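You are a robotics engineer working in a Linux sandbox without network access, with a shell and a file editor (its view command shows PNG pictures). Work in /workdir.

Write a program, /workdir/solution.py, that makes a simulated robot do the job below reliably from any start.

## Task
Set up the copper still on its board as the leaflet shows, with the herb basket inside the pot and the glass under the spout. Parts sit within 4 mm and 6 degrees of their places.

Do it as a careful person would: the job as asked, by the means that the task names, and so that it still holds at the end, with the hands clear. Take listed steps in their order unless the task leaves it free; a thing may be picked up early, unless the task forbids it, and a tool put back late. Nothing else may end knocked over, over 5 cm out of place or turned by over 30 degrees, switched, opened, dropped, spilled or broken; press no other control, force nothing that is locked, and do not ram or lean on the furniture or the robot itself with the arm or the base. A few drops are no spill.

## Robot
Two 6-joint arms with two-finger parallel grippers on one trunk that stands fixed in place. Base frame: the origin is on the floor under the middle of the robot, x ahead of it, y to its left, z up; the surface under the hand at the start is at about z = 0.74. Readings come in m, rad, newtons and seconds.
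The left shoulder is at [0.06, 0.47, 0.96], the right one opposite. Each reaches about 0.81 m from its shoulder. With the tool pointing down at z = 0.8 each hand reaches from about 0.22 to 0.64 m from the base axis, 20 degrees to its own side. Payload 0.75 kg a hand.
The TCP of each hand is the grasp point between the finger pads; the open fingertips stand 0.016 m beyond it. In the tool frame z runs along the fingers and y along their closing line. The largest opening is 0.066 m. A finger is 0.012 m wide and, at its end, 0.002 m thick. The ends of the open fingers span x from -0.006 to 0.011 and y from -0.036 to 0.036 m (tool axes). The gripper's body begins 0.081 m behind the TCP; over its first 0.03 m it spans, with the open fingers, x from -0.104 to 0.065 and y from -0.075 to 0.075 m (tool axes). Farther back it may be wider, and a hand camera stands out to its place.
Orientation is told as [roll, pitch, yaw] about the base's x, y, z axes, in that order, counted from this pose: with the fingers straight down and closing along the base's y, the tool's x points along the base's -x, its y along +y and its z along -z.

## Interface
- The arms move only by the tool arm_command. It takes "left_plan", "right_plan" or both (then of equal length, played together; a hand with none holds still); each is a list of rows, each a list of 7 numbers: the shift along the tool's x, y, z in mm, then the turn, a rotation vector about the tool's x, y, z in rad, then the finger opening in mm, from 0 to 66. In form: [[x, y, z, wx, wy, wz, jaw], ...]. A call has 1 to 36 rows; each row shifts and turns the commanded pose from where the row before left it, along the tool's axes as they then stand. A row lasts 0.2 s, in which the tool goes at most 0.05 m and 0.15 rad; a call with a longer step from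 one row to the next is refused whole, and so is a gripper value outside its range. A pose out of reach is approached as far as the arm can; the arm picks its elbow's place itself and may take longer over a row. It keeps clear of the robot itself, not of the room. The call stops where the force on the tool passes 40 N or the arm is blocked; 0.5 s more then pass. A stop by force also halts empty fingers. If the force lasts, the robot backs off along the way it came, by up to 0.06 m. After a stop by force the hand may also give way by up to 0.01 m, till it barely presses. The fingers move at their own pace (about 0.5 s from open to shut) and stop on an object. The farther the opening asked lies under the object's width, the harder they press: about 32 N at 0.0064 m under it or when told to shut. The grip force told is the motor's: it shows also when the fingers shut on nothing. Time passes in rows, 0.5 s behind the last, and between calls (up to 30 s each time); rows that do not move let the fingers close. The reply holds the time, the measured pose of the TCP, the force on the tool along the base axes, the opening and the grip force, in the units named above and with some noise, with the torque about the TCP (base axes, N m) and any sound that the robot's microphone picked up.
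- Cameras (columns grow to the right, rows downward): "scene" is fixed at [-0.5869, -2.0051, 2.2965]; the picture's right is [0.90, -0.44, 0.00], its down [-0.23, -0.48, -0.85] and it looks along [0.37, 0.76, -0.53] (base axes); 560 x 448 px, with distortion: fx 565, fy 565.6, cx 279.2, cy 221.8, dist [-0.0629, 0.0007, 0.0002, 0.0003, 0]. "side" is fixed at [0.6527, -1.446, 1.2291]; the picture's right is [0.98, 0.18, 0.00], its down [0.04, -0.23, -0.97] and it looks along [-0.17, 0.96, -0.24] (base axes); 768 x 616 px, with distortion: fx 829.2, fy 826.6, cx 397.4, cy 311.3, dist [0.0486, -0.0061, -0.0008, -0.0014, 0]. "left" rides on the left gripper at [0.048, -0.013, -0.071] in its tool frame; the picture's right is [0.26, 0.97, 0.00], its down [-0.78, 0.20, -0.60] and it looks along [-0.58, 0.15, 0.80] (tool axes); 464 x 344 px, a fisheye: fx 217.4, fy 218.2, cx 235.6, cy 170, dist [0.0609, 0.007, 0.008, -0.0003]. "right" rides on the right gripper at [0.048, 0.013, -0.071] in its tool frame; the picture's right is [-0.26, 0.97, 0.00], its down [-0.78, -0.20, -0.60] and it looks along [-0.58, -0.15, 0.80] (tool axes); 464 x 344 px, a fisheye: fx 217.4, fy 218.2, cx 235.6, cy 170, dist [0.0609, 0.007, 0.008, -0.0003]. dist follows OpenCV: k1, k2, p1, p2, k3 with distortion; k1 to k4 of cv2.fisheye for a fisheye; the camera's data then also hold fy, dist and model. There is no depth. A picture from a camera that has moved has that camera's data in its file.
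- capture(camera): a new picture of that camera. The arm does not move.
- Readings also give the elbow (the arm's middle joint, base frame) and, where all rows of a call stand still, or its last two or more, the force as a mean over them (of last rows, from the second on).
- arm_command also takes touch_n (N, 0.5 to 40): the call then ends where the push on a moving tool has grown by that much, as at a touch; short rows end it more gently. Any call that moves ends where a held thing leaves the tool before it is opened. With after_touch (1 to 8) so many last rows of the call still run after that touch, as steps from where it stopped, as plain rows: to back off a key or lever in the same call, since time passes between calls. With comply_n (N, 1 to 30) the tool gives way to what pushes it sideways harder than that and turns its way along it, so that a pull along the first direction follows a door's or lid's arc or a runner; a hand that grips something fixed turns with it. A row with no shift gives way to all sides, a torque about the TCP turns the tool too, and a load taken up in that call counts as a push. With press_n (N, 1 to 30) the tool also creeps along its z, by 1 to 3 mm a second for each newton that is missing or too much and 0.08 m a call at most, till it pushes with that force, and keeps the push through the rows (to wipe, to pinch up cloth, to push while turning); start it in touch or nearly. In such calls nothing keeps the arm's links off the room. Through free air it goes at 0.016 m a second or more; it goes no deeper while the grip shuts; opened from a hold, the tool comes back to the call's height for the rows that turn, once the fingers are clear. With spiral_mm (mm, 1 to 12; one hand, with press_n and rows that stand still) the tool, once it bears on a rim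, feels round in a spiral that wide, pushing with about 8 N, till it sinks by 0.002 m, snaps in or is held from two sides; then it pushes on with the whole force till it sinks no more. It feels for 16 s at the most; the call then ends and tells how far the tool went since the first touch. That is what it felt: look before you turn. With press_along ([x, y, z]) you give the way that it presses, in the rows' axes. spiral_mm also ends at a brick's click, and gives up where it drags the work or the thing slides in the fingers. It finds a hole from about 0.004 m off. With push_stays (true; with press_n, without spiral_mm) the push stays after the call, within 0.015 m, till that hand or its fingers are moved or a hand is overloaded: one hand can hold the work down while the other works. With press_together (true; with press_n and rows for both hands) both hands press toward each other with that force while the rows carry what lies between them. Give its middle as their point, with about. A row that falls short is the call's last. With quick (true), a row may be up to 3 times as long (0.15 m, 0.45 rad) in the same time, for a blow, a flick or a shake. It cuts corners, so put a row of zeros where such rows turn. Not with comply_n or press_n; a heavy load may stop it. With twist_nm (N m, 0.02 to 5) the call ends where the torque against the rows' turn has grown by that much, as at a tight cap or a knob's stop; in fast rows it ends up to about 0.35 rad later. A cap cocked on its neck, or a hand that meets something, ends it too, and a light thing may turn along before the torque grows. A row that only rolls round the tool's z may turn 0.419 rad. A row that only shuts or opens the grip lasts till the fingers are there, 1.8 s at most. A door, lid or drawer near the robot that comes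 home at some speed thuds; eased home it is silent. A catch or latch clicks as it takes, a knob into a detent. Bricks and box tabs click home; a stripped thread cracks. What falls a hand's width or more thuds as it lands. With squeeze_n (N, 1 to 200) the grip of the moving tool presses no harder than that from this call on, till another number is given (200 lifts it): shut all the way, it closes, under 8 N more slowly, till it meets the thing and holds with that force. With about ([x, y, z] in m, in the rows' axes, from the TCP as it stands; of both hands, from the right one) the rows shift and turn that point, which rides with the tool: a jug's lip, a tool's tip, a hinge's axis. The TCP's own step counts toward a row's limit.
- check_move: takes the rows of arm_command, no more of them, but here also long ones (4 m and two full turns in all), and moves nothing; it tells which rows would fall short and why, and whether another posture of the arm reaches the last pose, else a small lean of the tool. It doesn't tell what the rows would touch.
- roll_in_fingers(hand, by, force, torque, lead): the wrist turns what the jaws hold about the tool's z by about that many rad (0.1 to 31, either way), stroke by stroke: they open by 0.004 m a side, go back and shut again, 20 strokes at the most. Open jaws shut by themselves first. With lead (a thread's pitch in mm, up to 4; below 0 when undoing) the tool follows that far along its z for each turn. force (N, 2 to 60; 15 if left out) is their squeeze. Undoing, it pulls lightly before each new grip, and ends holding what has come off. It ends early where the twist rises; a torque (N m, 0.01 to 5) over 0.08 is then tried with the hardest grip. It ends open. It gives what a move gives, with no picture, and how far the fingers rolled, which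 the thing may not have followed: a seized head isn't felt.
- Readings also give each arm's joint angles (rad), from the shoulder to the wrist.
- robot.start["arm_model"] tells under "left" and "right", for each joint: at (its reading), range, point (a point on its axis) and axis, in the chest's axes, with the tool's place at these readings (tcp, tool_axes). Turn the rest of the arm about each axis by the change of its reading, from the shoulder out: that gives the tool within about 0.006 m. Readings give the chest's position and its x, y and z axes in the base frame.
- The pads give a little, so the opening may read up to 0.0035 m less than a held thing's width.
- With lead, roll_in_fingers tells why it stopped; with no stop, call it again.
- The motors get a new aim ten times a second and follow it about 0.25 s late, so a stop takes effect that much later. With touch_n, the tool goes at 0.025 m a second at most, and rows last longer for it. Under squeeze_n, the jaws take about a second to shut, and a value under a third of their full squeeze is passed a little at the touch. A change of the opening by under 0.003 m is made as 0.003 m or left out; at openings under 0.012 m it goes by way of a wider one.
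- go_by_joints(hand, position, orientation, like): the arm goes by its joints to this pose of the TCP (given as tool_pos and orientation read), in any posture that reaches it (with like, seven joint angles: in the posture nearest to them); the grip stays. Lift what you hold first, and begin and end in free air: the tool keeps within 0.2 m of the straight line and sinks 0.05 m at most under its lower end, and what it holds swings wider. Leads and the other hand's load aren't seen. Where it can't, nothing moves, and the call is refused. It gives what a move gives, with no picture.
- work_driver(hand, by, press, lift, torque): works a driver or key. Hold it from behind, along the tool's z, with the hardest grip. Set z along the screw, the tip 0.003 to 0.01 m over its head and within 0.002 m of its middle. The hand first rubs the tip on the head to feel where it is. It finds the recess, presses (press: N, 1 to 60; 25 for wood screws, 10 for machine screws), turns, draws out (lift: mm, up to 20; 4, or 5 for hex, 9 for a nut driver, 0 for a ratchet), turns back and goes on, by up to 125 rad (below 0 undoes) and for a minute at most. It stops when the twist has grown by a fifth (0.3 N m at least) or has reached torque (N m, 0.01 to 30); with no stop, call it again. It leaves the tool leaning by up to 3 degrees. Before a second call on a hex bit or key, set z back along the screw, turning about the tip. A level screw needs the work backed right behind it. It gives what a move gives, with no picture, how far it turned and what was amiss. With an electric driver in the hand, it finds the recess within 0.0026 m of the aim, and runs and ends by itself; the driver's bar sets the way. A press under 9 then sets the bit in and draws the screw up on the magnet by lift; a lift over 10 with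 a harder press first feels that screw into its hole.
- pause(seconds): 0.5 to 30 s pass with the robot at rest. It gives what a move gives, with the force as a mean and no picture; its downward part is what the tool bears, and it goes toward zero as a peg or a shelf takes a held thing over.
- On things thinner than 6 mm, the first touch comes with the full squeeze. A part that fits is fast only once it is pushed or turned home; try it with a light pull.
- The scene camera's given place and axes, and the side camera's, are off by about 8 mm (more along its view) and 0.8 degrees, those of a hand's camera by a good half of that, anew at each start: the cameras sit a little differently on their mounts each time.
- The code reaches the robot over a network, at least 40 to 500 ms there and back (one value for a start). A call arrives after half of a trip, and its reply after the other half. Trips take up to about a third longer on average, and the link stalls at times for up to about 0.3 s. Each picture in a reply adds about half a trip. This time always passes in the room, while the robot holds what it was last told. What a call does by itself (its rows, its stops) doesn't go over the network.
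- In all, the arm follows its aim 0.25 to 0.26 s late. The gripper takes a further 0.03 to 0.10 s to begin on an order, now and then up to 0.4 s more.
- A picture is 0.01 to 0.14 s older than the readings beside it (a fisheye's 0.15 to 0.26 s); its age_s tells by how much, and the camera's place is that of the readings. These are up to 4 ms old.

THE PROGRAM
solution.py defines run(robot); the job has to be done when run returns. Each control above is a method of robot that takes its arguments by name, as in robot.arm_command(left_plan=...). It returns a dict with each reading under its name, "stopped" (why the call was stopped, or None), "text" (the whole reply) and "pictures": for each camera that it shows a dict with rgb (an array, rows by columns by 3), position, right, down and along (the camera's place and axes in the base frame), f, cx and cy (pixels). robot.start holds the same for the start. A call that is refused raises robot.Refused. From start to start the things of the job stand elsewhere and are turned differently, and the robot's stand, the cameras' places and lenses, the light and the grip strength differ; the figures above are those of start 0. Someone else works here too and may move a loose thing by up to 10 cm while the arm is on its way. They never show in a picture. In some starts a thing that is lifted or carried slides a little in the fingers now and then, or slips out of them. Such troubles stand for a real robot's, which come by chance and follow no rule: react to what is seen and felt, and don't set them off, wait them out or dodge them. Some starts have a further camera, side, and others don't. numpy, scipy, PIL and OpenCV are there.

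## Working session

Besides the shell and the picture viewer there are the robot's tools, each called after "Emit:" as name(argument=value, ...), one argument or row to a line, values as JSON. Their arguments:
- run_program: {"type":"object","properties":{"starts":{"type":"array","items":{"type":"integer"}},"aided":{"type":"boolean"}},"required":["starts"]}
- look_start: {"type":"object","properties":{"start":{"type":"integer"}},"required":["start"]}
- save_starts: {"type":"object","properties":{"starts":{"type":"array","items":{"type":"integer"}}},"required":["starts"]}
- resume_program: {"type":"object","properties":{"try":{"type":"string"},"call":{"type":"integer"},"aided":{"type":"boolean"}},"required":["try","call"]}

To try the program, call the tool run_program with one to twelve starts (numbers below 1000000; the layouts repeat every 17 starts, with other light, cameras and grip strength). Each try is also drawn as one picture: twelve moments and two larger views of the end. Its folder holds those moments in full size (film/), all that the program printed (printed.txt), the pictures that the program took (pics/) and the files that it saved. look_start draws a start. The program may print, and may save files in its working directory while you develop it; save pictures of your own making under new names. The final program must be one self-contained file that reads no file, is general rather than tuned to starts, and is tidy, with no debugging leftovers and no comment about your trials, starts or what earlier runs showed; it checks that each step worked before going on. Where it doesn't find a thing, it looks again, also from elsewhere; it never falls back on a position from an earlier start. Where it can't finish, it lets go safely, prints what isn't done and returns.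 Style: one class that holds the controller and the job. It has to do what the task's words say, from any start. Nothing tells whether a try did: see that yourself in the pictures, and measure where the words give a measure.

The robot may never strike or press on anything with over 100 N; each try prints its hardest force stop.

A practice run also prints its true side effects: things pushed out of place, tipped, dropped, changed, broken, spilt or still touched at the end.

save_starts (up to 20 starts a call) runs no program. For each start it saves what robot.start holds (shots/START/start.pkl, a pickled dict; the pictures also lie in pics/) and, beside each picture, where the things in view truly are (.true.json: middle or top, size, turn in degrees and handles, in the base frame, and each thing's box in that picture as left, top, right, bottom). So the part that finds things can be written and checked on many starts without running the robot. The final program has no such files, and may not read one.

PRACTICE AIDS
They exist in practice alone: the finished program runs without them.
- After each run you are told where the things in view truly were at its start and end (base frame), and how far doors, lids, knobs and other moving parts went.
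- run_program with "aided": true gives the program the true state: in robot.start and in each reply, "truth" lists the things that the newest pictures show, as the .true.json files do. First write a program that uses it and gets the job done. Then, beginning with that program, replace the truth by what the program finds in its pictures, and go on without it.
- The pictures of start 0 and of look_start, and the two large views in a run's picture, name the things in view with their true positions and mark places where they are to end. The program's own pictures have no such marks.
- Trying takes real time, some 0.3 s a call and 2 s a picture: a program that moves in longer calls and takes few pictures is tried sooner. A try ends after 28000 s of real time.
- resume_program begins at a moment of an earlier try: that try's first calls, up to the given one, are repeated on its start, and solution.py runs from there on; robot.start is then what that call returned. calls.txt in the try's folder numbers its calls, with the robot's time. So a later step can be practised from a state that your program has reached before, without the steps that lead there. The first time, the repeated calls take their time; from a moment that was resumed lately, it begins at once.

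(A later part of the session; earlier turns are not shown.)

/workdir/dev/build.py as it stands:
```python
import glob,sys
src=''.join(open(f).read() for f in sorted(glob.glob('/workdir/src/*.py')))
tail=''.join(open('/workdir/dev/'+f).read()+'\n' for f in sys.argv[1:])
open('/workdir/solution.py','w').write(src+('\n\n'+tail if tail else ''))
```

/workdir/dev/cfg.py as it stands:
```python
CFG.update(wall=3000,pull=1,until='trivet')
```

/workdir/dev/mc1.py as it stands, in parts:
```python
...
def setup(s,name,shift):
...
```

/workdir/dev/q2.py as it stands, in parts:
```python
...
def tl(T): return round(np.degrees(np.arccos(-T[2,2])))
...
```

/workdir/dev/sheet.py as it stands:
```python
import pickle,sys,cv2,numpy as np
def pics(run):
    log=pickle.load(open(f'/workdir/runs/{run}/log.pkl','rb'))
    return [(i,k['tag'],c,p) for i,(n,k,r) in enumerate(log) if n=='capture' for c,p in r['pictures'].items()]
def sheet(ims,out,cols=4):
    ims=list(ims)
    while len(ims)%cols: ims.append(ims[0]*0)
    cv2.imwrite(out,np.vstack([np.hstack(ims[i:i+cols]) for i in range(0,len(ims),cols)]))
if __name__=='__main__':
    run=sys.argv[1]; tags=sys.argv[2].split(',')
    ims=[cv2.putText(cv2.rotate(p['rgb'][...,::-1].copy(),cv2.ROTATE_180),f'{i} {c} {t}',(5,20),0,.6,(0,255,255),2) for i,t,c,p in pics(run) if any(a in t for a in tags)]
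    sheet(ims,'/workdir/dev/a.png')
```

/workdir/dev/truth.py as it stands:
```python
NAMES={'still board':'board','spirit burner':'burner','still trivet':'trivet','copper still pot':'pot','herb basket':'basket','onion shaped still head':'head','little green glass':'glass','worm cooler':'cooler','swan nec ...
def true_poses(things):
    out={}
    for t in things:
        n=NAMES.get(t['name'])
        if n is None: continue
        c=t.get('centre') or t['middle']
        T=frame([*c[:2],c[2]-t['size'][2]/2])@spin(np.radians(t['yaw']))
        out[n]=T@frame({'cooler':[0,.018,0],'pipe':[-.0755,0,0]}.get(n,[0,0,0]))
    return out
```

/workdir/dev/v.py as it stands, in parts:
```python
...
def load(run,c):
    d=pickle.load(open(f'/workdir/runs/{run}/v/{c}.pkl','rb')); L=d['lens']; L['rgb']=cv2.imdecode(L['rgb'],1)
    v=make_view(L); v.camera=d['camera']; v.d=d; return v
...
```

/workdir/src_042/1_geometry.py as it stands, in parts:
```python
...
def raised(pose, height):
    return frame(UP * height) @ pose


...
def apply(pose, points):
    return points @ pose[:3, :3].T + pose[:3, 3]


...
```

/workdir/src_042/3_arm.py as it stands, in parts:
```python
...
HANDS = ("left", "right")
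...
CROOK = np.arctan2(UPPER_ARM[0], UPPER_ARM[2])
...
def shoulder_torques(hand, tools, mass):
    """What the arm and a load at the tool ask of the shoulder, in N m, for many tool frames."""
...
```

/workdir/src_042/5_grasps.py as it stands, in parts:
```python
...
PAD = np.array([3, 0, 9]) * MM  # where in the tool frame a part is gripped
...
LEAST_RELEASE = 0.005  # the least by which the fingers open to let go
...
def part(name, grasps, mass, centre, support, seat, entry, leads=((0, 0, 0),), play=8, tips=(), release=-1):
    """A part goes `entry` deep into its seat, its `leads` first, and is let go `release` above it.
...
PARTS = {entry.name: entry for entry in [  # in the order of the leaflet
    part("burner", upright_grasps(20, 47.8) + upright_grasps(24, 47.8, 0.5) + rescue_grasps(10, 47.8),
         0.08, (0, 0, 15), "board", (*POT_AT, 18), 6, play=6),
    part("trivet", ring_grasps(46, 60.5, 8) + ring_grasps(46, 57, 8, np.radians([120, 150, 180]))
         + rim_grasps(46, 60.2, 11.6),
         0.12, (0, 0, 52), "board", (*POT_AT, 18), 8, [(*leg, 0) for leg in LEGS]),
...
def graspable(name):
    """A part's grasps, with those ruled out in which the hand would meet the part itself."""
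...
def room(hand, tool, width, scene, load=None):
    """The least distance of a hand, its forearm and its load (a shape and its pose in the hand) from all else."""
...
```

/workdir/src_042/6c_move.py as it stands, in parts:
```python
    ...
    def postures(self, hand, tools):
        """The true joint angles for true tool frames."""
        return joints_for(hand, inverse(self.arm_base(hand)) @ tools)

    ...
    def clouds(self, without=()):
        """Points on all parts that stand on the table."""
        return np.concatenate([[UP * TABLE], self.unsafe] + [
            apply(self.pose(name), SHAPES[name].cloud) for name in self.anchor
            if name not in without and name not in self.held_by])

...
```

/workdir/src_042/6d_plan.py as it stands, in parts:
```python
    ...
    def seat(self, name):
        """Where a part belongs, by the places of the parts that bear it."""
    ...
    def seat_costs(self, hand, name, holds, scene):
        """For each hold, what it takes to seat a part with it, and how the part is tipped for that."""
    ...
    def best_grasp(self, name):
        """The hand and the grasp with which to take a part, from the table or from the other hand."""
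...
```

Emit:
run_program(
  starts=[224,225,226,227,228,229,230,231],
)

```text
start 224: the program ran to its end; ended at 999 s after 535 calls; force stops 1, the hardest at 40 N; side effects: none; picture: runs/042_start224/film.png
truly, at the start (base frame, m): still board middle [0.494, -0.178, 0.798], turned 177.0 degrees; spirit burner middle [0.447, 0.342, 0.761], turned 155.0 degrees; still trivet middle [0.461, 0.215, 0.773], turned -98.0 degrees; copper still pot middle [0.565, 0.023, 0.792], turned -19.0 degrees; herb basket middle [0.305, 0.223, 0.772], turned -101.0 degrees; onion shaped still head middle [0.42, 0.045, 0.791], turned 69.0 degrees; little green glass middle [0.288, 0.03, 0.767], turned 141.0 degrees; worm cooler middle [0.335, -0.469, 0.788], turned -127.0 degrees; swan neck pipe middle [0.539, -0.409, 0.82], turned -93.0 degrees; dial thermometer middle [0.466, -0.448, 0.761], turned -77.0 degrees; thermometer holder middle [0.415, -0.335, 0.753], turned -90.0 degrees; pipe rest middle [0.539, -0.413, 0.791], turned -93.0 degrees
truly, at the end (base frame, m): still board middle [0.494, -0.178, 0.798], turned 177.0 degrees; spirit burner middle [0.571, -0.201, 0.779], turned 107.0 degrees; still trivet middle [0.572, -0.199, 0.791], turned 177.0 degrees; copper still pot middle [0.572, -0.2, 0.868], turned -86.0 degrees; herb basket middle [0.572, -0.2, 0.914], turned 134.0 degrees; onion shaped still head middle [0.572, -0.2, 0.959], turned 44.0 degrees; little green glass middle [0.416, -0.118, 0.785], turned -64.0 degrees; worm cooler middle [0.413, -0.172, 0.888], turned 177.0 degrees; swan neck pipe middle [0.496, -0.195, 0.988], turned 176.0 degrees; dial thermometer middle [0.571, -0.2, 1.057], turned 158.0 degrees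; thermometer holder middle [0.415, -0.335, 0.753], turned -90.0 degrees; pipe rest middle [0.538, -0.413, 0.791], turned -93.0 degrees
The still is set up.

start 225: the program ran to its end; ended at 1164 s after 617 calls; force stops 1, the hardest at 40 N; side effects: none; picture: runs/042_start225/film.png
truly, at the start (base frame, m): still board middle [0.506, -0.004, 0.798], turned 164.0 degrees; spirit burner middle [0.582, 0.183, 0.761], turned 67.0 degrees; still trivet middle [0.539, 0.523, 0.773], turned 113.0 degrees; copper still pot middle [0.417, 0.26, 0.792], turned 13.0 degrees; herb basket middle [0.691, 0.379, 0.772], turned 70.0 degrees; onion shaped still head middle [0.583, 0.296, 0.791], turned -76.0 degrees; little green glass middle [0.29, -0.106, 0.767], turned -141.0 degrees; worm cooler middle [0.466, -0.344, 0.788], turned -91.0 degrees; swan neck pipe middle [0.621, -0.287, 0.82], turned -89.0 degrees; dial thermometer middle [0.499, -0.251, 0.761], turned 179.0 degrees; thermometer holder middle [0.465, -0.185, 0.753], turned -90.0 degrees
truly, at the end (base frame, m): still board middle [0.506, -0.004, 0.798], turned 164.0 degrees; spirit burner middle [0.575, -0.043, 0.779], turned -24.0 degrees; still trivet middle [0.576, -0.043, 0.791], turned 45.0 degrees; copper still pot middle [0.577, -0.042, 0.868], turned -85.0 degrees; herb basket middle [0.576, -0.043, 0.914], turned 77.0 degrees; onion shaped still head middle [0.577, -0.042, 0.959], turned -169.0 degrees; little green glass middle [0.442, 0.071, 0.785], turned -114.0 degrees; worm cooler middle [0.427, 0.018, 0.888], turned 165.0 degrees; swan neck pipe middle [0.503, -0.022, 0.988], turned 165.0 degrees; dial thermometer middle [0.577, -0.043, 1.057],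 turned 126.0 degrees
Trouble with the head: the left arm was stopped: stopped in row 4 (left hand): the held thing left the tool; the commanded pose is now the measured one
Trouble with the pipe: the right arm was stopped: stopped in row 3 (right hand): the force on the tool passed its limit at 40 N (the readings are from after the stop); the commanded pose is now the measured one
The still is set up.

start 226: the program ran to its end; ended at 864 s after 388 calls; force stops 23, the hardest at 40 N; side effects: none; picture: runs/042_start226/film.png
truly, at the start (base frame, m): still board middle [0.546, 0.04, 0.798], turned 176.0 degrees; spirit burner middle [0.332, 0.143, 0.761], turned -32.0 degrees; still trivet middle [0.307, 0.375, 0.773], turned 33.0 degrees; copper still pot middle [0.545, 0.291, 0.792], turned -71.0 degrees; herb basket middle [0.699, 0.274, 0.772], turned -147.0 degrees; onion shaped still head middle [0.647, 0.506, 0.791], turned 121.0 degrees; little green glass middle [0.349, -0.112, 0.767], turned -49.0 degrees; worm cooler middle [0.402, -0.396, 0.788], turned -2.0 degrees; swan neck pipe middle [0.595, -0.296, 0.82], turned -66.0 degrees; dial thermometer middle [0.482, -0.321, 0.761], turned 4.0 degrees; thermometer holder middle [0.465, -0.185, 0.753], turned -90.0 degrees; pipe rest middle [0.597, -0.299, 0.791], turned -66.0 degrees
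truly, at the end (base frame, m): still board middle [0.544, 0.036, 0.798], turned 175.0 degrees; spirit burner middle [0.621, 0.011, 0.779], turned 22.0 degrees; still trivet middle [0.501, -0.423, 0.773], turned 165.0 degrees; copper still pot middle [0.545, 0.291, 0.792], turned -71.0 degrees; herb basket middle [0.699, 0.274, 0.772], turned -147.0 degrees; onion shaped still head middle [0.647, 0.506, 0.791], turned 121.0 degrees; little green glass middle [0.349, -0.112, 0.767], turned -49.0 degrees; worm cooler middle [0.402, -0.396, 0.788], turned -2.0 degrees; swan neck pipe middle [0.595, -0.296, 0.82], turned -66.0 degrees; dial thermometer middle [0.482, -0.321, 0.761], turned 4.0 degrees
 stopped in row 3 (right hand): the force on the tool passed its limit at 40 N (the readings are from after the stop); the commanded pose is now the measured one
Trouble with the trivet: the right arm was stopped: stopped in row 3 (right hand): the force on the tool passed its limit at 40 N (the readings are from after the stop); the commanded pose is now the measured one
Trouble with the trivet: the right arm was stopped: stopped in row 2 (right hand): the force on the tool passed its limit at 40 N (the readings are from after the stop); the commanded pose is now the measured one
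Trouble with the trivet: the right arm was stopped: stopped in row 3 (right hand): the force on the tool passed its limit at 40 N (the readings are from after the stop); the commanded pose is now the measured one
Trouble with the trivet: the right arm does not reach far enough with the trivet
Trouble with the trivet: the right arm was stopped: stopped in row 3 (right hand): the force on the tool passed its limit at 40 N (the readings are from after the stop); the commanded pose is now the measured one
Trouble with the trivet: the right arm was stopped: stopped in row 3 (right hand): the force on the tool passed its limit at 40 N (the readings are from after the stop); the commanded pose is now the measured one
Trouble with the trivet: the right arm was stopped: stopped in row 5 (right hand): the force on the tool passed its limit at 40 N (the readings are from after the stop); the commanded pose is now the measured one
Trouble with the trivet: the right arm was stopped: stopped in row 3 (right hand): the force on the tool passed its limit at 40 N (the readings are from after the stop); the commanded pose is now the measured one
Trouble with the trivet: the right arm was stopped: stopped in row 3 (right hand): the force on the tool passed its limit at 40 N (the readings are from after the stop); the commanded pose is now the measured one
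Trouble with the trivet: the right arm was stopped: stopped in row 3 (right hand): the force on the tool passed its limit at 40 N (the readings are from after the stop); the commanded pose is now the measured one
Trouble with the trivet: the right arm was stopped: stopped in row 3 (right hand): the force on the tool passed its limit at 40 N (the readings are from after the stop); the commanded pose is now the measured one
Giving up: the trivet cannot be brought to its place
Not in place: trivet, pot, basket, head, glass, cooler, pipe, thermometer

start 227: the program ran to its end; ended at 865 s after 455 calls; force stops 0; side effects: none; picture: runs/042_start227/film.png
truly, at the start (base frame, m): still board middle [0.487, -0.122, 0.798], turned -86.0 degrees; spirit burner middle [0.561, 0.362, 0.761], turned 150.0 degrees; still trivet middle [0.354, 0.276, 0.773], turned 8.0 degrees; copper still pot middle [0.533, 0.155, 0.792], turned -4.0 degrees; herb basket middle [0.313, 0.073, 0.772], turned 103.0 degrees; onion shaped still head middle [0.698, 0.218, 0.791], turned 40.0 degrees; little green glass middle [0.415, 0.097, 0.767], turned 156.0 degrees; worm cooler middle [0.468, -0.506, 0.788], turned 167.0 degrees; swan neck pipe middle [0.607, -0.425, 0.82], turned -97.0 degrees; dial thermometer middle [0.385, -0.353, 0.761], turned 55.0 degrees; thermometer holder middle [0.465, -0.335, 0.753], turned -90.0 degrees
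truly, at the end (base frame, m): still board middle [0.487, -0.122, 0.798], turned -86.0 degrees; spirit burner middle [0.499, -0.042, 0.779], turned 98.0 degrees; still trivet middle [0.5, -0.042, 0.791], turned -86.0 degrees; copper still pot middle [0.5, -0.043, 0.868], turned 33.0 degrees; herb basket middle [0.5, -0.042, 0.914], turned 62.0 degrees; onion shaped still head middle [0.5, -0.043, 0.959], turned 18.0 degrees; little green glass middle [0.437, -0.208, 0.785], turned 81.0 degrees; worm cooler middle [0.493, -0.203, 0.888], turned -88.0 degrees; swan neck pipe middle [0.505, -0.12, 0.988], turned -86.0 degrees; dial thermometer middle [0.501, -0.044, 1.057], turned 148.0 degrees; thermometer holder middle [0.465, -0.335, 0.753], turned -90.0 degrees
The still is set up.

start 228: the program ran to its end; ended at 1259 s after 617 calls; force stops 0; side effects: none; picture: runs/042_start228/film.png
truly, at the start (base frame, m): still board middle [0.551, 0.07, 0.798], turned 2.0 degrees; spirit burner middle [0.44, 0.241, 0.761], turned -7.0 degrees; still trivet middle [0.32, 0.135, 0.773], turned 6.0 degrees; copper still pot middle [0.594, 0.274, 0.792], turned 83.0 degrees; herb basket middle [0.471, 0.346, 0.772], turned -176.0 degrees; onion shaped still head middle [0.732, 0.405, 0.791], turned -30.0 degrees; little green glass middle [0.508, -0.265, 0.767], turned -163.0 degrees; worm cooler middle [0.342, -0.315, 0.788], turned 35.0 degrees; swan neck pipe middle [0.598, -0.173, 0.82], turned -98.0 degrees; dial thermometer middle [0.51, -0.387, 0.761], turned -133.0 degrees; thermometer holder middle [0.465, -0.185, 0.753], turned -90.0 degrees; pipe rest middle [0.597, -0.177, 0.791], turned -98.0 degrees
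truly, at the end (base frame, m): still board middle [0.551, 0.07, 0.798], turned 2.0 degrees; spirit burner middle [0.473, 0.084, 0.779], turned -57.0 degrees; still trivet middle [0.473, 0.085, 0.791], turned 2.0 degrees; copper still pot middle [0.472, 0.086, 0.868], turned 62.0 degrees; herb basket middle [0.472, 0.086, 0.914], turned 135.0 degrees; onion shaped still head middle [0.472, 0.085, 0.959], turned -16.0 degrees; little green glass middle [0.634, 0.018, 0.785], turned 161.0 degrees; worm cooler middle [0.632, 0.073, 0.888], turned -1.0 degrees; swan neck pipe middle [0.548, 0.088, 0.988], turned 2.0 degrees; dial thermometer middle [0.472, 0.086, 1.057], turned -165.0 degrees
The still is set up.

start 229: the program ran to its end; ended at 1073 s after 551 calls; force stops 0; side effects: none; picture: runs/042_start229/film.png
truly, at the start (base frame, m): still board middle [0.442, -0.005, 0.798], turned 177.0 degrees; spirit burner middle [0.393, 0.255, 0.761], turned -26.0 degrees; still trivet middle [0.318, 0.365, 0.773], turned -165.0 degrees; copper still pot middle [0.579, 0.311, 0.792], turned -1.0 degrees; herb basket middle [0.635, 0.195, 0.772], turned -70.0 degrees; onion shaped still head middle [0.61, 0.492, 0.791], turned 93.0 degrees; little green glass middle [0.318, -0.146, 0.767], turned -106.0 degrees; worm cooler middle [0.43, -0.37, 0.788], turned -110.0 degrees; swan neck pipe middle [0.588, -0.234, 0.82], turned -74.0 degrees; dial thermometer middle [0.388, -0.218, 0.761], turned 173.0 degrees; thermometer holder middle [0.465, -0.185, 0.753], turned -90.0 degrees; pipe rest middle [0.589, -0.238, 0.791], turned -74.0 degrees
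truly, at the end (base frame, m): still board middle [0.442, -0.006, 0.798], turned 177.0 degrees; spirit burner middle [0.519, -0.028, 0.779], turned -161.0 degrees; still trivet middle [0.52, -0.029, 0.791], turned -63.0 degrees; copper still pot middle [0.521, -0.029, 0.868], turned -2.0 degrees; herb basket middle [0.521, -0.029, 0.914], turned -35.0 degrees; onion shaped still head middle [0.521, -0.03, 0.959], turned 73.0 degrees; little green glass middle [0.364, 0.054, 0.785], turned -148.0 degrees; worm cooler middle [0.361, -0.002, 0.888], turned 178.0 degrees; swan neck pipe middle [0.445, -0.025, 0.988], turned 177.0 degrees; dial thermometer middle [0.52, -0.029, 1.057], turned -180.0 degrees
Trouble with the glass: the glass is not where it was
Trouble with the thermometer: the thermometer is not where it was
The still is set up.

start 230: the program ran to its end; ended at 1170 s after 569 calls; force stops 0; side effects: none; picture: runs/042_start230/film.png
truly, at the start (base frame, m): still board middle [0.559, -0.046, 0.798], turned -113.0 degrees; spirit burner middle [0.368, -0.056, 0.761], turned 48.0 degrees; still trivet middle [0.316, 0.365, 0.773], turned 20.0 degrees; copper still pot middle [0.337, 0.214, 0.792], turned 78.0 degrees; herb basket middle [0.458, 0.394, 0.772], turned -63.0 degrees; onion shaped still head middle [0.576, 0.33, 0.791], turned -19.0 degrees; little green glass middle [0.361, -0.338, 0.767], turned -22.0 degrees; worm cooler middle [0.467, -0.49, 0.788], turned 11.0 degrees; swan neck pipe middle [0.6, -0.36, 0.82], turned -81.0 degrees; dial thermometer middle [0.32, -0.134, 0.761], turned -92.0 degrees; thermometer holder middle [0.465, -0.285, 0.753], turned -90.0 degrees
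truly, at the end (base frame, m): still board middle [0.559, -0.046, 0.798], turned -113.0 degrees; spirit burner middle [0.605, 0.02, 0.779], turned 113.0 degrees; still trivet middle [0.606, 0.019, 0.791], turned 128.0 degrees; copper still pot middle [0.607, 0.018, 0.868], turned 153.0 degrees; herb basket middle [0.607, 0.018, 0.914], turned 173.0 degrees; onion shaped still head middle [0.607, 0.018, 0.959], turned -111.0 degrees; little green glass middle [0.477, -0.099, 0.785], turned 135.0 degrees; worm cooler middle [0.527, -0.122, 0.888], turned -112.0 degrees; swan neck pipe middle [0.577, -0.051, 0.988], turned -113.0 degrees; dial thermometer middle [0.606, 0.019, 1.057], turned -25.0 degrees; thermometer holder middle [0.465, -0.285, 0.753], turned -90.0 degrees
Trouble with the pot: the left arm finds no free way
Trouble with the cooler: the cooler is not where it was
The still is set up.

start 231: the program ran to its end; ended at 977 s after 462 calls; force stops 0; side effects: none; picture: runs/042_start231/film.png
truly, at the start (base frame, m): still board middle [0.454, -0.006, 0.798], turned 85.0 degrees; spirit burner middle [0.295, 0.16, 0.761], turned 69.0 degrees; still trivet middle [0.337, 0.321, 0.773], turned 122.0 degrees; copper still pot middle [0.515, 0.322, 0.792], turned -156.0 degrees; herb basket middle [0.422, 0.47, 0.772], turned 51.0 degrees; onion shaped still head middle [0.661, 0.133, 0.791], turned -153.0 degrees; little green glass middle [0.301, -0.063, 0.767], turned -118.0 degrees; worm cooler middle [0.371, -0.381, 0.788], turned 88.0 degrees; swan neck pipe middle [0.561, -0.354, 0.82], turned -98.0 degrees; dial thermometer middle [0.63, -0.023, 0.761], turned 12.0 degrees; thermometer holder middle [0.465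, -0.235, 0.753], turned -90.0 degrees
truly, at the end (base frame, m): still board middle [0.454, -0.006, 0.798], turned 85.0 degrees; spirit burner middle [0.429, -0.082, 0.779], turned 67.0 degrees; still trivet middle [0.429, -0.083, 0.791], turned 84.0 degrees; copper still pot middle [0.429, -0.081, 0.868], turned 127.0 degrees; herb basket middle [0.429, -0.081, 0.914], turned -124.0 degrees; onion shaped still head middle [0.429, -0.081, 0.959], turned 137.0 degrees; little green glass middle [0.516, 0.071, 0.785], turned -17.0 degrees; worm cooler middle [0.461, 0.076, 0.888], turned 84.0 degrees; swan neck pipe middle [0.436, -0.005, 0.988], turned 85.0 degrees; dial thermometer middle [0.431, -0.081, 1.057], turned -61.0 degrees; thermometer holder middle [0.465, -0.235, 0.753], turned -90.0 degrees; pipe rest middle [0.56, -0.359, 0.791], turned -97.0 degrees
Trouble with the trivet: the trivet is not where it was
The still is set up.
```

```bash
cd /workdir; cut -c1-110 runs/042_start226/printed.txt | uniq -c; ls runs/042_start226 runs/042_start226/film; sed -n 95,135p runs/042_start226/calls.txt | cut -c1-160 | tr '\n' ';'; echo "CFG.update(wall=700,moves=1,until='pot')" > dev/cfg.py; python dev/build.py tail_log.py
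```

```text
      1 Trouble with the trivet: the left arm was stopped: stopped in row 6 (left hand): the held thing left the tool;
      3 Trouble with the trivet: the left arm was stopped: stopped in row 3 (left hand): the force on the tool passed 
      1 Trouble with the trivet: the left arm was stopped: stopped in row 6 (left hand): the force on the tool passed 
      1 Trouble with the trivet: the left arm was stopped: stopped in row 4 (left hand): the force on the tool passed 
      2 Trouble with the trivet: the right arm was stopped: stopped in row 3 (right hand): the force on the tool passe
      1 Trouble with the trivet: the right arm was stopped: stopped in row 2 (right hand): the force on the tool passe
      1 Trouble with the trivet: the right arm was stopped: stopped in row 3 (right hand): the force on the tool passe
      1 Trouble with the trivet: the right arm does not reach far enough with the trivet
      2 Trouble with the trivet: the right arm was stopped: stopped in row 3 (right hand): the force on the tool passe
      1 Trouble with the trivet: the right arm was stopped: stopped in row 5 (right hand): the force on the tool passe
      4 Trouble with the trivet: the right arm was stopped: stopped in row 3 (right hand): the force on the tool passe
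      1 Giving up: the trivet cannot be brought to its place
      1 Not in place: trivet, pot, basket, head, glass, cooler, pipe, thermometer
runs/042_start226:
calls.txt
film
film.png
pics
printed.txt
solution.py

runs/042_start226/film:
00_0s.png
01_24s.png
02_63s.png
03_93s.png
04_159s.png
05_210s.png
06_280s.png
07_365s.png
08_466s.png
09_582s.png
10_720s.png
11_864s.png
95 238.6 s arm_command;96 240.3 s arm_command;97 240.7 s capture;98 241.3 s capture;99 243.2 s arm_command;100 245.1 s arm_command;101 246.8 s arm_command;102 247.2 s capture;103 247.8 s capture;104 249.7 s arm_command;105 250.1 s capture;106 250.7 s capture;107 252.9 s arm_command;108 253.3 s capture;109 254.1 s capture;110 256.3 s arm_command;111 256.6 s capture;112 264.6 s arm_command;113 265.0 s capture;114 266.9 s arm_command;115 268.5 s arm_command;116 270.2 s arm_command;117 271.9 s arm_command;118 272.2 s capture;119 272.9 s capture;120 274.7 s arm_command;121 276.4 s arm_command;122 278.1 s arm_command;123 279.8 s arm_command;124 280.2 s capture;125 280.8 s capture;126 283.2 s arm_command;127 283.7 s capture;128 284.2 s capture;129 286.1 s arm_command;130 286.4 s capture;131 289.2 s arm_command;132 289.5 s capture;133 290.1 s capture;134 301.1 s arm_command;135 308.1 s arm_command;
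```

View /workdir/runs/042_start226/film.png

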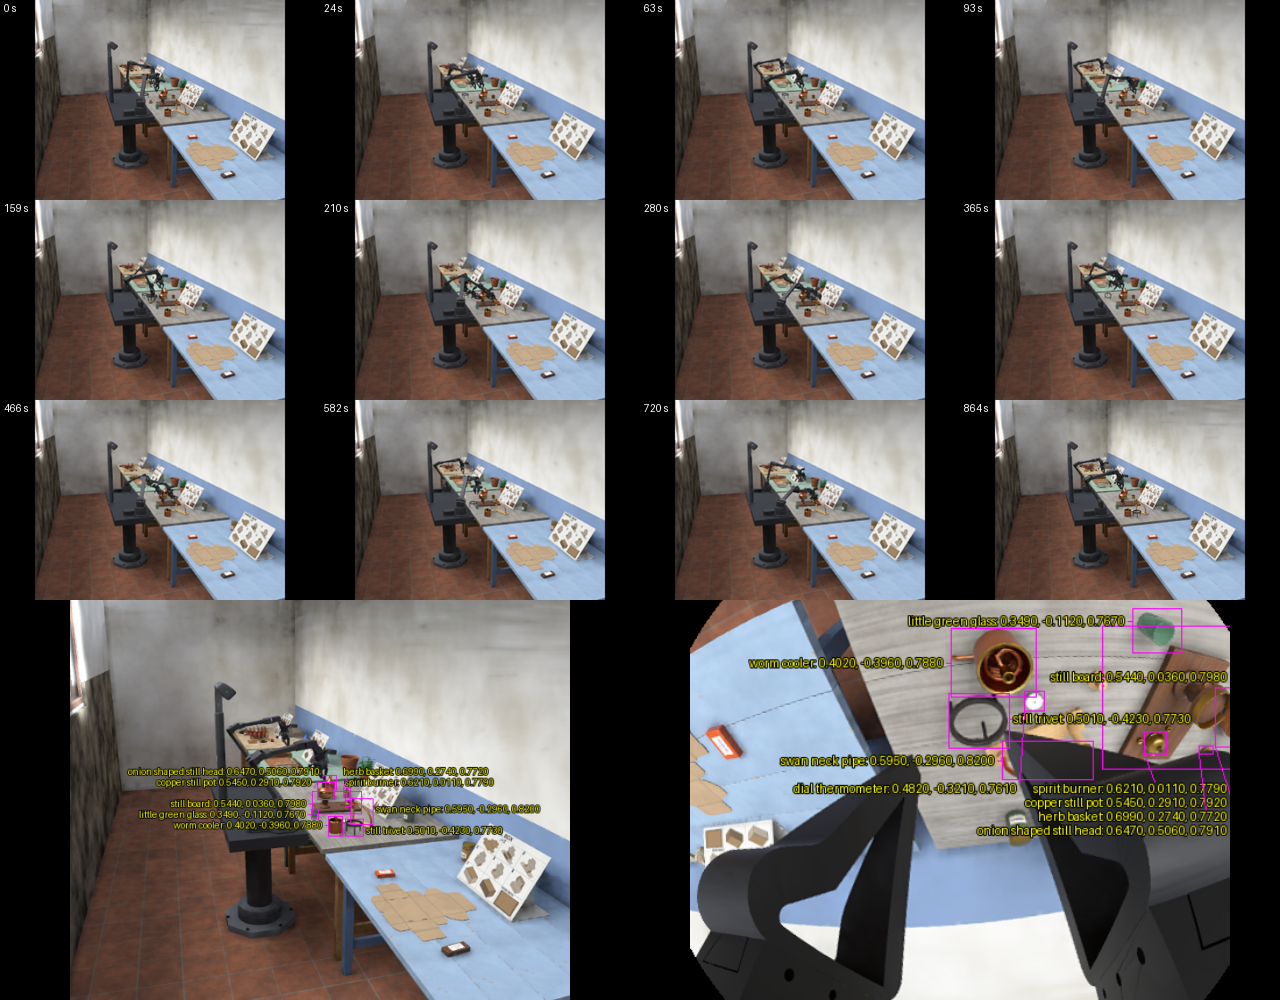

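Emit:
run_program(
  starts=[226],
  aided=true,
)

```text
start 226: the program ran to its end; ended at 423 s after 176 calls; force stops 0; side effects: none; picture: runs/043_start226/film.png
truly, at the start (base frame, m): still board middle [0.546, 0.04, 0.798], turned 176.0 degrees; spirit burner middle [0.332, 0.143, 0.761], turned -32.0 degrees; still trivet middle [0.307, 0.375, 0.773], turned 33.0 degrees; copper still pot middle [0.545, 0.291, 0.792], turned -71.0 degrees; herb basket middle [0.699, 0.274, 0.772], turned -147.0 degrees; onion shaped still head middle [0.647, 0.506, 0.791], turned 121.0 degrees; little green glass middle [0.349, -0.112, 0.767], turned -49.0 degrees; worm cooler middle [0.402, -0.396, 0.788], turned -2.0 degrees; swan neck pipe middle [0.595, -0.296, 0.82], turned -66.0 degrees; dial thermometer middle [0.482, -0.321, 0.761], turned 4.0 degrees; thermometer holder middle [0.465, -0.185, 0.753], turned -90.0 degrees; pipe rest middle [0.597, -0.299, 0.791], turned -66.0 degrees
truly, at the end (base frame, m): still board middle [0.49, 0.108, 0.798], turned 175.0 degrees; spirit burner middle [0.567, 0.085, 0.779], turned 19.0 degrees; still trivet middle [0.566, 0.084, 0.791], turned 176.0 degrees; copper still pot middle [0.545, 0.291, 0.792], turned -71.0 degrees; herb basket middle [0.699, 0.274, 0.772], turned -147.0 degrees; onion shaped still head middle [0.647, 0.506, 0.791], turned 121.0 degrees; little green glass middle [0.349, -0.112, 0.767], turned -49.0 degrees; worm cooler middle [0.402, -0.396, 0.788], turned -2.0 degrees; swan neck pipe middle [0.595, -0.296, 0.82], turned -66.0 degrees; dial thermometer middle [0.482, -0.321, 0.761], turned 4.0 degrees; leaflet middle [0.85, -0.032, 0.873], turned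 -84.0 degrees; thermometer holder middle [0.465, -0.185, 0.753], turned -90.0 degrees; pipe rest middle [0.597, -0.299, 0.791], turned -66.0 degrees
Trouble with the burner: the board seems to have moved
home: 2 wall 490
```

```bash
cd /workdir; awk '{printf "%s%s ", $1, substr($4,1,1)}' runs/042_start226/calls.txt | cut -d' ' -f130-400 | fold -w 200; ls runs/042_start226/pics | head -5; ls runs/042_start226/pics | wc -l; cat runs/042_start226/pics/$(ls runs/042_start226/pics | grep json | sed -n 60p) | cut -c1-600
```

```text
130c 131a 132c 133c 134a 135a 136c 137a 138c 139a 140c 141a 142c 143a 144a 145a 146c 147a 148g 149g 150a 151a 152a 153a 154a 155a 156a 157c 158a 159c 160a 161a 162c 163a 164c 165a 166c 167a 168c 169a 
170a 171a 172c 173a 174a 175c 176a 177a 178c 179a 180c 181a 182c 183a 184c 185a 186c 187c 188a 189c 190c 191a 192g 193g 194a 195c 196a 197c 198a 199g 200g 201a 202a 203a 204a 205a 206g 207g 208a 209a 
210a 211g 212g 213a 214a 215a 216g 217g 218a 219g 220g 221a 222g 223g 224a 225a 226a 227g 228g 229a 230g 231g 232a 233g 234g 235a 236a 237a 238g 239g 240a 241a 242a 243c 244a 245c 246a 247a 248c 249a 
250c 251a 252a 253c 254a 255c 256a 257c 258a 259a 260a 261a 262c 263a 264a 265c 266a 267a 268c 269a 270a 271a 272c 273a 274a 275c 276a 277c 278a 279c 280a 281c 282a 283c 284a 285c 286a 287a 288c 289a 
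290a 291c 292a 293c 294a 295a 296g 297g 298a 299g 300g 301a 302a 303a 304a 305a 306c 307a 308c 309a 310a 311a 312a 313g 314g 315a 316a 317a 318a 319a 320g 321g 322a 323a 324a 325g 326g 327a 328a 329a 
330c 331a 332c 333a 334a 335a 336a 337a 338g 339g 340a 341a 342a 343g 344g 345a 346a 347a 348g 349g 350a 351a 352a 353g 354g 355a 356a 357a 358g 359g 360a 361a 362a 363g 364g 365a 366a 367a 368g 369g 
370a 371a 372a 373a 374c 375a 376a 377a 378a 379c 380a 381a 382c 383a 384c 385a 386a 387a 388a 
000_left.json
000_left.png
000_right.json
000_right.png
000_scene.json
220
{"position": [0.459, 0.3889, 0.9176], "right": [0.428, -0.8643, -0.2644], "down": [-0.0718, -0.3242, 0.9433], "along": [-0.9009, -0.3848, -0.2008], "f": 217.4, "cx": 235.6, "cy": 170.0, "fy": 218.2, "dist": [0.0609, 0.007, 0.008, -0.0003], "model": "fisheye", "age_s": 0.158}
```

```bash
cd /workdir; ls runs/042_start226/pics | grep png | tr '\n' ' ' | cut -c1-2200; cat > solution.py <<'E'
def run(robot):
    r=robot.start
    print(r['text'])
E
```

```text
000_left.png 000_right.png 000_scene.png 000_side.png 009_left.png 011_left.png 014_left.png 016_left.png 019_left.png 021_left.png 024_left.png 026_left.png 029_left.png 031_left.png 036_right.png 038_right.png 041_right.png 043_right.png 046_right.png 048_right.png 051_right.png 053_right.png 056_right.png 058_right.png 063_left.png 065_left.png 067_left.png 073_left.png 081_left.png 085_left.png 086_left.png 088_right.png 091_left.png 095_right.png 099_left.png 100_right.png 106_left.png 107_right.png 112_left.png 113_right.png 119_left.png 120_right.png 124_left.png 125_right.png 128_left.png 129_right.png 131_left.png 132_right.png 134_left.png 137_right.png 142_left.png 143_right.png 149_left.png 150_right.png 152_left.png 153_right.png 155_left.png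 157_left.png 158_right.png 162_left.png 164_left.png 166_left.png 168_left.png 173_left.png 185_left.png 187_left.png 191_left.png 194_left.png 196_left.png 198_left.png 202_left.png 205_left.png 209_left.png 211_right.png 213_left.png 215_right.png 218_left.png 219_right.png 221_left.png 222_right.png 227_left.png 229_right.png 279_left.png 281_left.png 284_left.png 286_left.png 290_right.png 292_right.png 294_right.png 299_right.png 302_right.png 305_right.png 310_right.png 313_right.png 315_right.png 317_right.png 319_right.png 321_right.png 323_right.png 327_right.png 330_right.png 332_left.png 346_right.png 348_left.png 371_right.png 373_left.png 417_right.png 423_right.png 426_right.png 428_right.png 
```

Emit:
resume_program(
  try="042_start226",
  call=205,
  aided=true,
)

```text
start 226: the program ran to its end; ended at 478 s after 0 calls; force stops 3, the hardest at 40 N; side effects: hs trivet is still touched; picture: runs/044_start226/film.png
truly, at the start (base frame, m): still board middle [0.546, 0.04, 0.798], turned 176.0 degrees; spirit burner middle [0.332, 0.143, 0.761], turned -32.0 degrees; still trivet middle [0.307, 0.375, 0.773], turned 33.0 degrees; copper still pot middle [0.545, 0.291, 0.792], turned -71.0 degrees; herb basket middle [0.699, 0.274, 0.772], turned -147.0 degrees; onion shaped still head middle [0.647, 0.506, 0.791], turned 121.0 degrees; little green glass middle [0.349, -0.112, 0.767], turned -49.0 degrees; worm cooler middle [0.402, -0.396, 0.788], turned -2.0 degrees; swan neck pipe middle [0.595, -0.296, 0.82], turned -66.0 degrees; dial thermometer middle [0.482, -0.321, 0.761], turned 4.0 degrees; thermometer holder middle [0.465, -0.185, 0.753], turned -90.0 degrees; pipe rest middle [0.597, -0.299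, 0.791], turned -66.0 degrees
truly, at the end (base frame, m): still board middle [0.546, 0.04, 0.798], turned 176.0 degrees; spirit burner middle [0.623, 0.015, 0.779], turned 23.0 degrees; still trivet middle [0.619, 0.022, 0.804], turned -65.0 degrees; copper still pot middle [0.545, 0.291, 0.792], turned -71.0 degrees; herb basket middle [0.699, 0.274, 0.772], turned -147.0 degrees; onion shaped still head middle [0.647, 0.506, 0.791], turned 121.0 degrees; little green glass middle [0.349, -0.112, 0.767], turned -49.0 degrees; worm cooler middle [0.402, -0.396, 0.788], turned -2.0 degrees; swan neck pipe middle [0.595, -0.296, 0.82], turned -66.0 degrees; dial thermometer middle [0.482, -0.321, 0.761], turned 4.0 degrees; thermometer holder middle [0.465, -0.185, 0.753], turned -90.0 degrees; leaflet middle [0.85, -0.032, 0.873], turned -84.0 degrees; pipe rest middle [0.597, -0.299, 0.791], turned -66.0 degrees
t: 477.9
left_tool_pos: [0.5769, -0.01, 0.8364]
left_orientation: [0.089, -0.585, -1.018]
left_force: [-26.9, 23.2, -0.2]
left_moment: [-0.08, -0.13, -0.01]
left_grip_width: 0.0067
left_grip_force: 33.1
left_joint angles: [0.73, 1.129, 0.0, 0.548, 0.091, 0.88, -0.3]
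left_elbow: [0.281, 0.2719, 1.0352]
right_tool_pos: [0.2993, -0.4454, 1.0996]
right_orientation: [-0.035, -0.306, 0.206]
right_force: [-1.3, -0.1, -1.2]
right_moment: [0.13, -0.13, 0.02]
right_grip_width: 0.0659
right_grip_force: 0.1
right_joint angles: [0.108, -0.585, 0.0, 1.998, -0.007, 1.422, -0.093]
right_elbow: [-0.055, -0.4821, 1.2429]
left joints allow a turn about the tool's z of: [2.618, -3.316]
chest position: [0.0001, -0.0001, 0.96]
chest axes: [[1.0, 0.0, 0.0], [0.0, 1.0, 0.0], [0.0, 0.0, 1.0]]
stops so far: 3, the hardest at 40 N
stopped in row 3 (left hand): the force on the tool passed its limit at 40 N (the readings are from after the stop); the commanded pose is now the measured one
```

```bash
cd /workdir/dev; export OMP_NUM_THREADS=1 OPENBLAS_NUM_THREADS=1; cat > f1.py <<'E'
from lib import *
R=[]
for f in sorted(glob.glob('/workdir/runs/0[234]*/st/drives.pkl')):
    if '039' in f: continue
    for d in pickle.load(open(f,'rb')):
        ok='q1' in d
        R.append((min(d['q0'][2],d['want'][2])-CROOK,d['want'][2]-CROOK,np.linalg.norm(d['F']) if ok else np.nan,ok,PARTS[d['load']].mass if d['load'] else 0,f.split('/')[3],d['n'],d['load'],d['q0'][2]-CROOK))
A=np.array([r[:5] for r in R],float)
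for lo,hi in zip([0,.35,.4,.45,.5,.55,.6,.7,.8,1,1.3],[.35,.4,.45,.5,.55,.6,.7,.8,1,1.3,3]):
    m=(A[:,0]>=lo)&(A[:,0]<hi); k=(A[:,1]>=lo)&(A[:,1]<hi)&(A[:,3]>0)
    print(lo,hi,'n',m.sum(),'stopped',(A[m,3]==0).sum(),'F at rest 50/90/max',np.percentile(A[k,2],[50,90,100]).round(0) if k.any() else '')
for r in R:
    if not r[3] and r[0]<.9: print(r[5],r[6],r[7],round(r[8],2),round(r[1],2))
E
python f1.py
```

```text
0 0.35 n 32 stopped 5 F at rest 50/90/max [12. 23. 28.]
0.35 0.4 n 23 stopped 4 F at rest 50/90/max [15. 27. 27.]
0.4 0.45 n 42 stopped 5 F at rest 50/90/max [17. 30. 35.]
0.45 0.5 n 38 stopped 6 F at rest 50/90/max [18. 23. 26.]
0.5 0.55 n 88 stopped 8 F at rest 50/90/max [13. 25. 31.]
0.55 0.6 n 119 stopped 2 F at rest 50/90/max [12. 25. 31.]
0.6 0.7 n 447 stopped 2 F at rest 50/90/max [11. 21. 29.]
0.7 0.8 n 1574 stopped 1 F at rest 50/90/max [10. 19. 28.]
0.8 1 n 7263 stopped 30 F at rest 50/90/max [ 8. 16. 27.]
1 1.3 n 12262 stopped 25 F at rest 50/90/max [ 7. 14. 25.]
1.3 3 n 7029 stopped 3 F at rest 50/90/max [ 5. 10. 18.]
024_start49 340 head 0.82 1.07
024_start50 265 head 1.51 0.89
024_start50 547 thermometer 1.71 0.82
024_start51 181 trivet 2.31 0.87
024_start51 653 thermometer 1.38 0.7
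024_start58 320 glass 1.81 0.86
025_start55 614 pipe 0.84 1.0
025_start56 173 trivet 0.57 0.62
025_start56 184 trivet 0.51 0.51
025_start56 189 trivet 0.51 0.52
025_start56 193 trivet 0.51 0.52
025_start56 213 trivet 0.39 0.4
025_start56 222 trivet 0.37 0.39
025_start56 272 trivet 0.07 0.0
025_start56 327 trivet 0.07 0.41
025_start56 329 trivet 0.07 0.41
025_start56 333 None 0.1 0.31
025_start56 335 None 0.08 0.3
025_start57 114 trivet 1.92 0.87
025_start59 430 pipe 1.0 0.63
025_start60 98 trivet 1.82 0.76
025_start61 516 cooler 2.32 0.89
026_start107 116 trivet 0.43 0.44
026_start107 122 trivet 0.46 0.43
026_start107 136 trivet 0.4 0.41
026_start107 142 trivet 0.36 0.39
026_start107 166 None 0.4 0.72
026_start90 115 trivet 0.52 0.54
026_start90 118 trivet 0.53 0.54
026_start90 446 pipe 0.9 1.09
027_start124 126 trivet 0.52 0.53
027_start124 141 trivet 0.5 0.51
027_start124 156 trivet 0.5 0.5
027_start124 166 trivet 0.5 0.5
027_start124 172 trivet 0.49 0.51
030_start124 101 trivet 0.57 0.57
031_start131 184 basket 1.31 0.88
031_start131 215 basket 1.49 0.86
036_start204 103 trivet 2.3 0.82
036_start208 420 pipe 0.47 0.48
036_start208 430 pipe 0.44 0.48
036_start208 434 pipe 0.46 0.48
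036_start208 437 pipe 0.46 0.48
036_start208 459 pipe 0.42 0.44
036_start208 469 pipe 0.45 0.47
```

```bash
cd /workdir/dev; export OMP_NUM_THREADS=1 OPENBLAS_NUM_THREADS=1; cat > f2.py <<'E'
from mc1 import *
for s in (5,9):
    B,_=setup(s,'trivet',[0,0,0]); n='trivet'; part=graspable(n); scene=B.clouds([n]); S=B.seat(n)
    print('layout',s,'self-free tilts',sorted({tl(f) for f in part.frames[np.isfinite(part.cost)]}))
    for h in HANDS:
        c,_=B.seat_costs(h,n,(part.frames,part.width+LEAST_RELEASE,part.cost),scene); q=B.postures(h,S@part.frames); bend=q[:,2]-CROOK
        o=[i for i in np.argsort(c) if np.isfinite(c[i])]
        print(h,len(o))
        for i in o[:5]+sorted(o,key=lambda i:-bend[i])[:5]:
            T=S@part.frames[i]; print(f'   cost {c[i]:.2f} tilt {tl(T)} bend {bend[i]:.2f} up {B.postures(h,raised(T,.026))[2]-CROOK:.2f} wrist {q[i,4]:.2f} room {room(h,T,part.width[i]+LEAST_RELEASE,scene)*1e3:.1f} pad',(apply(T,PAD)-S[:3,3]).round(3), f'torque {shoulder_torques(h,T,.12):.1f}')
    h,_,i=B.best_grasp(n); print('choice',h,tl(part.frames[i]))
E
python f2.py; grep -n "PICK.*trivet" ../runs/0[23]*_start{56,107,90,124,73,22,209,175,192}/log.txt 2>/dev/null| cut -c1-140
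```

```text
layout 5 self-free tilts [0, 8, 15, 23, 30, 38, 45, 90, 150, 180]
left 22
   cost 2.58 tilt 45 bend 0.69 up 0.68 wrist 0.54 room 22.7 pad [0.01 0.04 0.06] torque 9.6
   cost 2.80 tilt 45 bend 0.68 up 0.67 wrist 0.48 room 22.8 pad [0.02 0.04 0.06] torque 9.6
   cost 3.28 tilt 45 bend 0.66 up 0.65 wrist 0.64 room 17.0 pad [0.01 0.04 0.06] torque 9.6
   cost 3.42 tilt 45 bend 0.64 up 0.63 wrist 0.47 room 24.0 pad [0.03 0.04 0.06] torque 9.7
   cost 3.58 tilt 45 bend 0.69 up 0.68 wrist 0.52 room 6.0 pad [-0.04 -0.03  0.06] torque 9.6
   cost 3.58 tilt 45 bend 0.69 up 0.68 wrist 0.52 room 6.0 pad [-0.04 -0.03  0.06] torque 9.6
   cost 2.58 tilt 45 bend 0.69 up 0.68 wrist 0.54 room 22.7 pad [0.01 0.04 0.06] torque 9.6
   cost 2.80 tilt 45 bend 0.68 up 0.67 wrist 0.48 room 22.8 pad [0.02 0.04 0.06] torque 9.6
   cost 15.77 tilt 45 bend 0.68 up 0.67 wrist 0.47 room -0.4 pad [-0.04 -0.03  0.06] torque 9.6
   cost 3.67 tilt 45 bend 0.68 up 0.67 wrist 0.60 room 6.0 pad [-0.04 -0.02  0.06] torque 9.6
right 10
   cost 4.16 tilt 90 bend 1.07 up 1.11 wrist 0.89 room 3.2 pad [-0.03 -0.04  0.06] torque 9.0
   cost 4.21 tilt 90 bend 1.05 up 1.09 wrist 0.90 room 3.2 pad [-0.04 -0.02  0.06] torque 9.1
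   cost 6.84 tilt 45 bend 0.43 up 0.42 wrist 0.68 room 22.8 pad [ 0.01 -0.04  0.06] torque 9.9
   cost 6.87 tilt 45 bend 0.44 up 0.42 wrist 0.62 room 22.8 pad [ 0.02 -0.04  0.06] torque 9.9
   cost 7.48 tilt 45 bend 0.44 up 0.43 wrist 0.62 room 8.0 pad [-0.04  0.03  0.06] torque 9.9
   cost 4.16 tilt 90 bend 1.07 up 1.11 wrist 0.89 room 3.2 pad [-0.03 -0.04  0.06] torque 9.0
   cost 4.21 tilt 90 bend 1.05 up 1.09 wrist 0.90 room 3.2 pad [-0.04 -0.02  0.06] torque 9.1
   cost 7.48 tilt 45 bend 0.44 up 0.43 wrist 0.62 room 8.0 pad [-0.04  0.03  0.06] torque 9.9
   cost 6.87 tilt 45 bend 0.44 up 0.42 wrist 0.62 room 22.8 pad [ 0.02 -0.04  0.06] torque 9.9
   cost 6.84 tilt 45 bend 0.43 up 0.42 wrist 0.68 room 22.8 pad [ 0.01 -0.04  0.06] torque 9.9
choice left 45
layout 9 self-free tilts [0, 8, 15, 23, 30, 38, 45, 90, 150, 180]
left 46
   cost 1.21 tilt 45 bend 0.82 up 0.81 wrist 0.50 room 22.8 pad [-0.04 -0.02  0.06] torque 9.4
   cost 1.22 tilt 45 bend 0.81 up 0.80 wrist 0.54 room 22.8 pad [0.01 0.04 0.06] torque 9.4
   cost 1.30 tilt 45 bend 0.82 up 0.81 wrist 0.45 room 23.7 pad [0.02 0.04 0.06] torque 9.4
   cost 1.34 tilt 45 bend 0.79 up 0.78 wrist 0.60 room 22.8 pad [-0.04 -0.02  0.06] torque 9.4
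   cost 1.41 tilt 45 bend 0.82 up 0.81 wrist 0.43 room 22.7 pad [-0.04 -0.03  0.06] torque 9.4
   cost 3.81 tilt 90 bend 1.29 up 1.33 wrist 0.99 room 3.2 pad [-0.03  0.04  0.06] torque 8.5
   cost 3.81 tilt 90 bend 1.28 up 1.32 wrist 0.99 room 3.2 pad [-0.03  0.04  0.06] torque 8.6
   cost 6.74 tilt 90 bend 1.26 up 1.30 wrist 1.00 room 0.0 pad [-0.04  0.02  0.06] torque 8.6
   cost 6.74 tilt 90 bend 1.25 up 1.29 wrist 1.00 room 0.0 pad [-0.04  0.02  0.06] torque 8.6
   cost 4.11 tilt 90 bend 1.10 up 1.14 wrist 1.05 room 3.2 pad [-0.02  0.04  0.06] torque 8.8
right 8
   cost 4.64 tilt 45 bend 0.56 up 0.55 wrist 0.53 room 22.7 pad [-0.04  0.03  0.06] torque 9.8
   cost 4.70 tilt 45 bend 0.58 up 0.57 wrist 0.57 room 17.0 pad [-0.04  0.02  0.06] torque 9.8
   cost 5.53 tilt 45 bend 0.55 up 0.54 wrist 0.68 room 6.0 pad [ 0.01 -0.04  0.06] torque 9.8
   cost 5.73 tilt 45 bend 0.50 up 0.49 wrist 0.55 room 22.8 pad [-0.03  0.03  0.06] torque 9.9
   cost 6.11 tilt 45 bend 0.56 up 0.55 wrist 0.65 room 9.8 pad [-0.04  0.02  0.06] torque 9.7
   cost 4.70 tilt 45 bend 0.58 up 0.57 wrist 0.57 room 17.0 pad [-0.04  0.02  0.06] torque 9.8
   cost 17.03 tilt 45 bend 0.58 up 0.57 wrist 0.59 room -0.4 pad [ 0.02 -0.04  0.06] torque 9.7
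   cost 4.64 tilt 45 bend 0.56 up 0.55 wrist 0.53 room 22.7 pad [-0.04  0.03  0.06] torque 9.8
   cost 6.11 tilt 45 bend 0.56 up 0.55 wrist 0.65 room 9.8 pad [-0.04  0.02  0.06] torque 9.7
   cost 5.53 tilt 45 bend 0.55 up 0.54 wrist 0.68 room 6.0 pad [ 0.01 -0.04  0.06] torque 9.8
choice left 45
../runs/025_start56/log.txt:56:123 t283 PICK left trivet tilt 45 at (-11.9 -44.4 60.5) from (30.7 38.0 74.0) q (0.2 0.6 1.8 0.4 1.4 -2.8)
../runs/026_start56/log.txt:30:83 t194 PICK left trivet tilt 45 at (-11.9 -44.4 60.5) from (30.7 37.9 74.0) q (0.2 0.6 1.8 0.4 1.4 -2.8)
../runs/026_start107/log.txt:30:79 t182 PICK left trivet tilt 45 at (-11.9 -44.4 60.5) from (30.7 38.0 74.0) q (0.2 0.6 1.8 0.4 1.4 -2.8)
../runs/026_start90/log.txt:32:79 t214 PICK left trivet tilt 45 at (-11.9 -44.4 60.5) from (30.6 37.8 74.0) q (0.2 0.6 1.8 0.4 1.4 -2.8)
../runs/027_start124/log.txt:32:86 t237 PICK left trivet tilt 45 at (-11.9 -44.4 60.5) from (30.7 38.1 74.0) q (0.2 0.6 1.8 0.4 1.4 -2.8)
../runs/030_start124/log.txt:30:79 t195 PICK left trivet tilt 45 at (-11.9 -44.4 60.5) from (30.5 37.8 74.0) q (0.2 0.6 1.8 0.4 1.4 -2.8)
../runs/026_start73/log.txt:86:156 t346 PICK left trivet tilt 0 at (36.5 28.0 60.5) from (30.7 37.9 74.0) q (0.2 0.1 2.4 -0.0 0.6 -0.1)
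../runs/026_start73/log.txt:102:179 t396 PICK right trivet tilt 45 at (-39.8 -23.0 60.5) from (31.9 1.9 73.9) q (0.8 0.8 1.5 0.9 1.1 -2.1)
../runs/022_start22/log.txt:39:105 t204 PICK left trivet tilt 45 at (-11.9 -44.4 60.5) from (30.6 37.8 74.0) q (0.2 0.6 1.8 0.4 1.4 -2.8)
../runs/036_start209/log.txt:30:81 t190 PICK left trivet tilt 45 at (-11.9 -44.4 60.5) from (30.6 37.9 74.0) q (0.2 0.6 1.8 0.4 1.4 -2.8)
../runs/038_start209/log.txt:32:84 t192 PICK left trivet tilt 45 at (-11.9 -44.4 60.5) from (30.4 37.6 74.0) q (0.2 0.6 1.8 0.4 1.4 -2.8)
```

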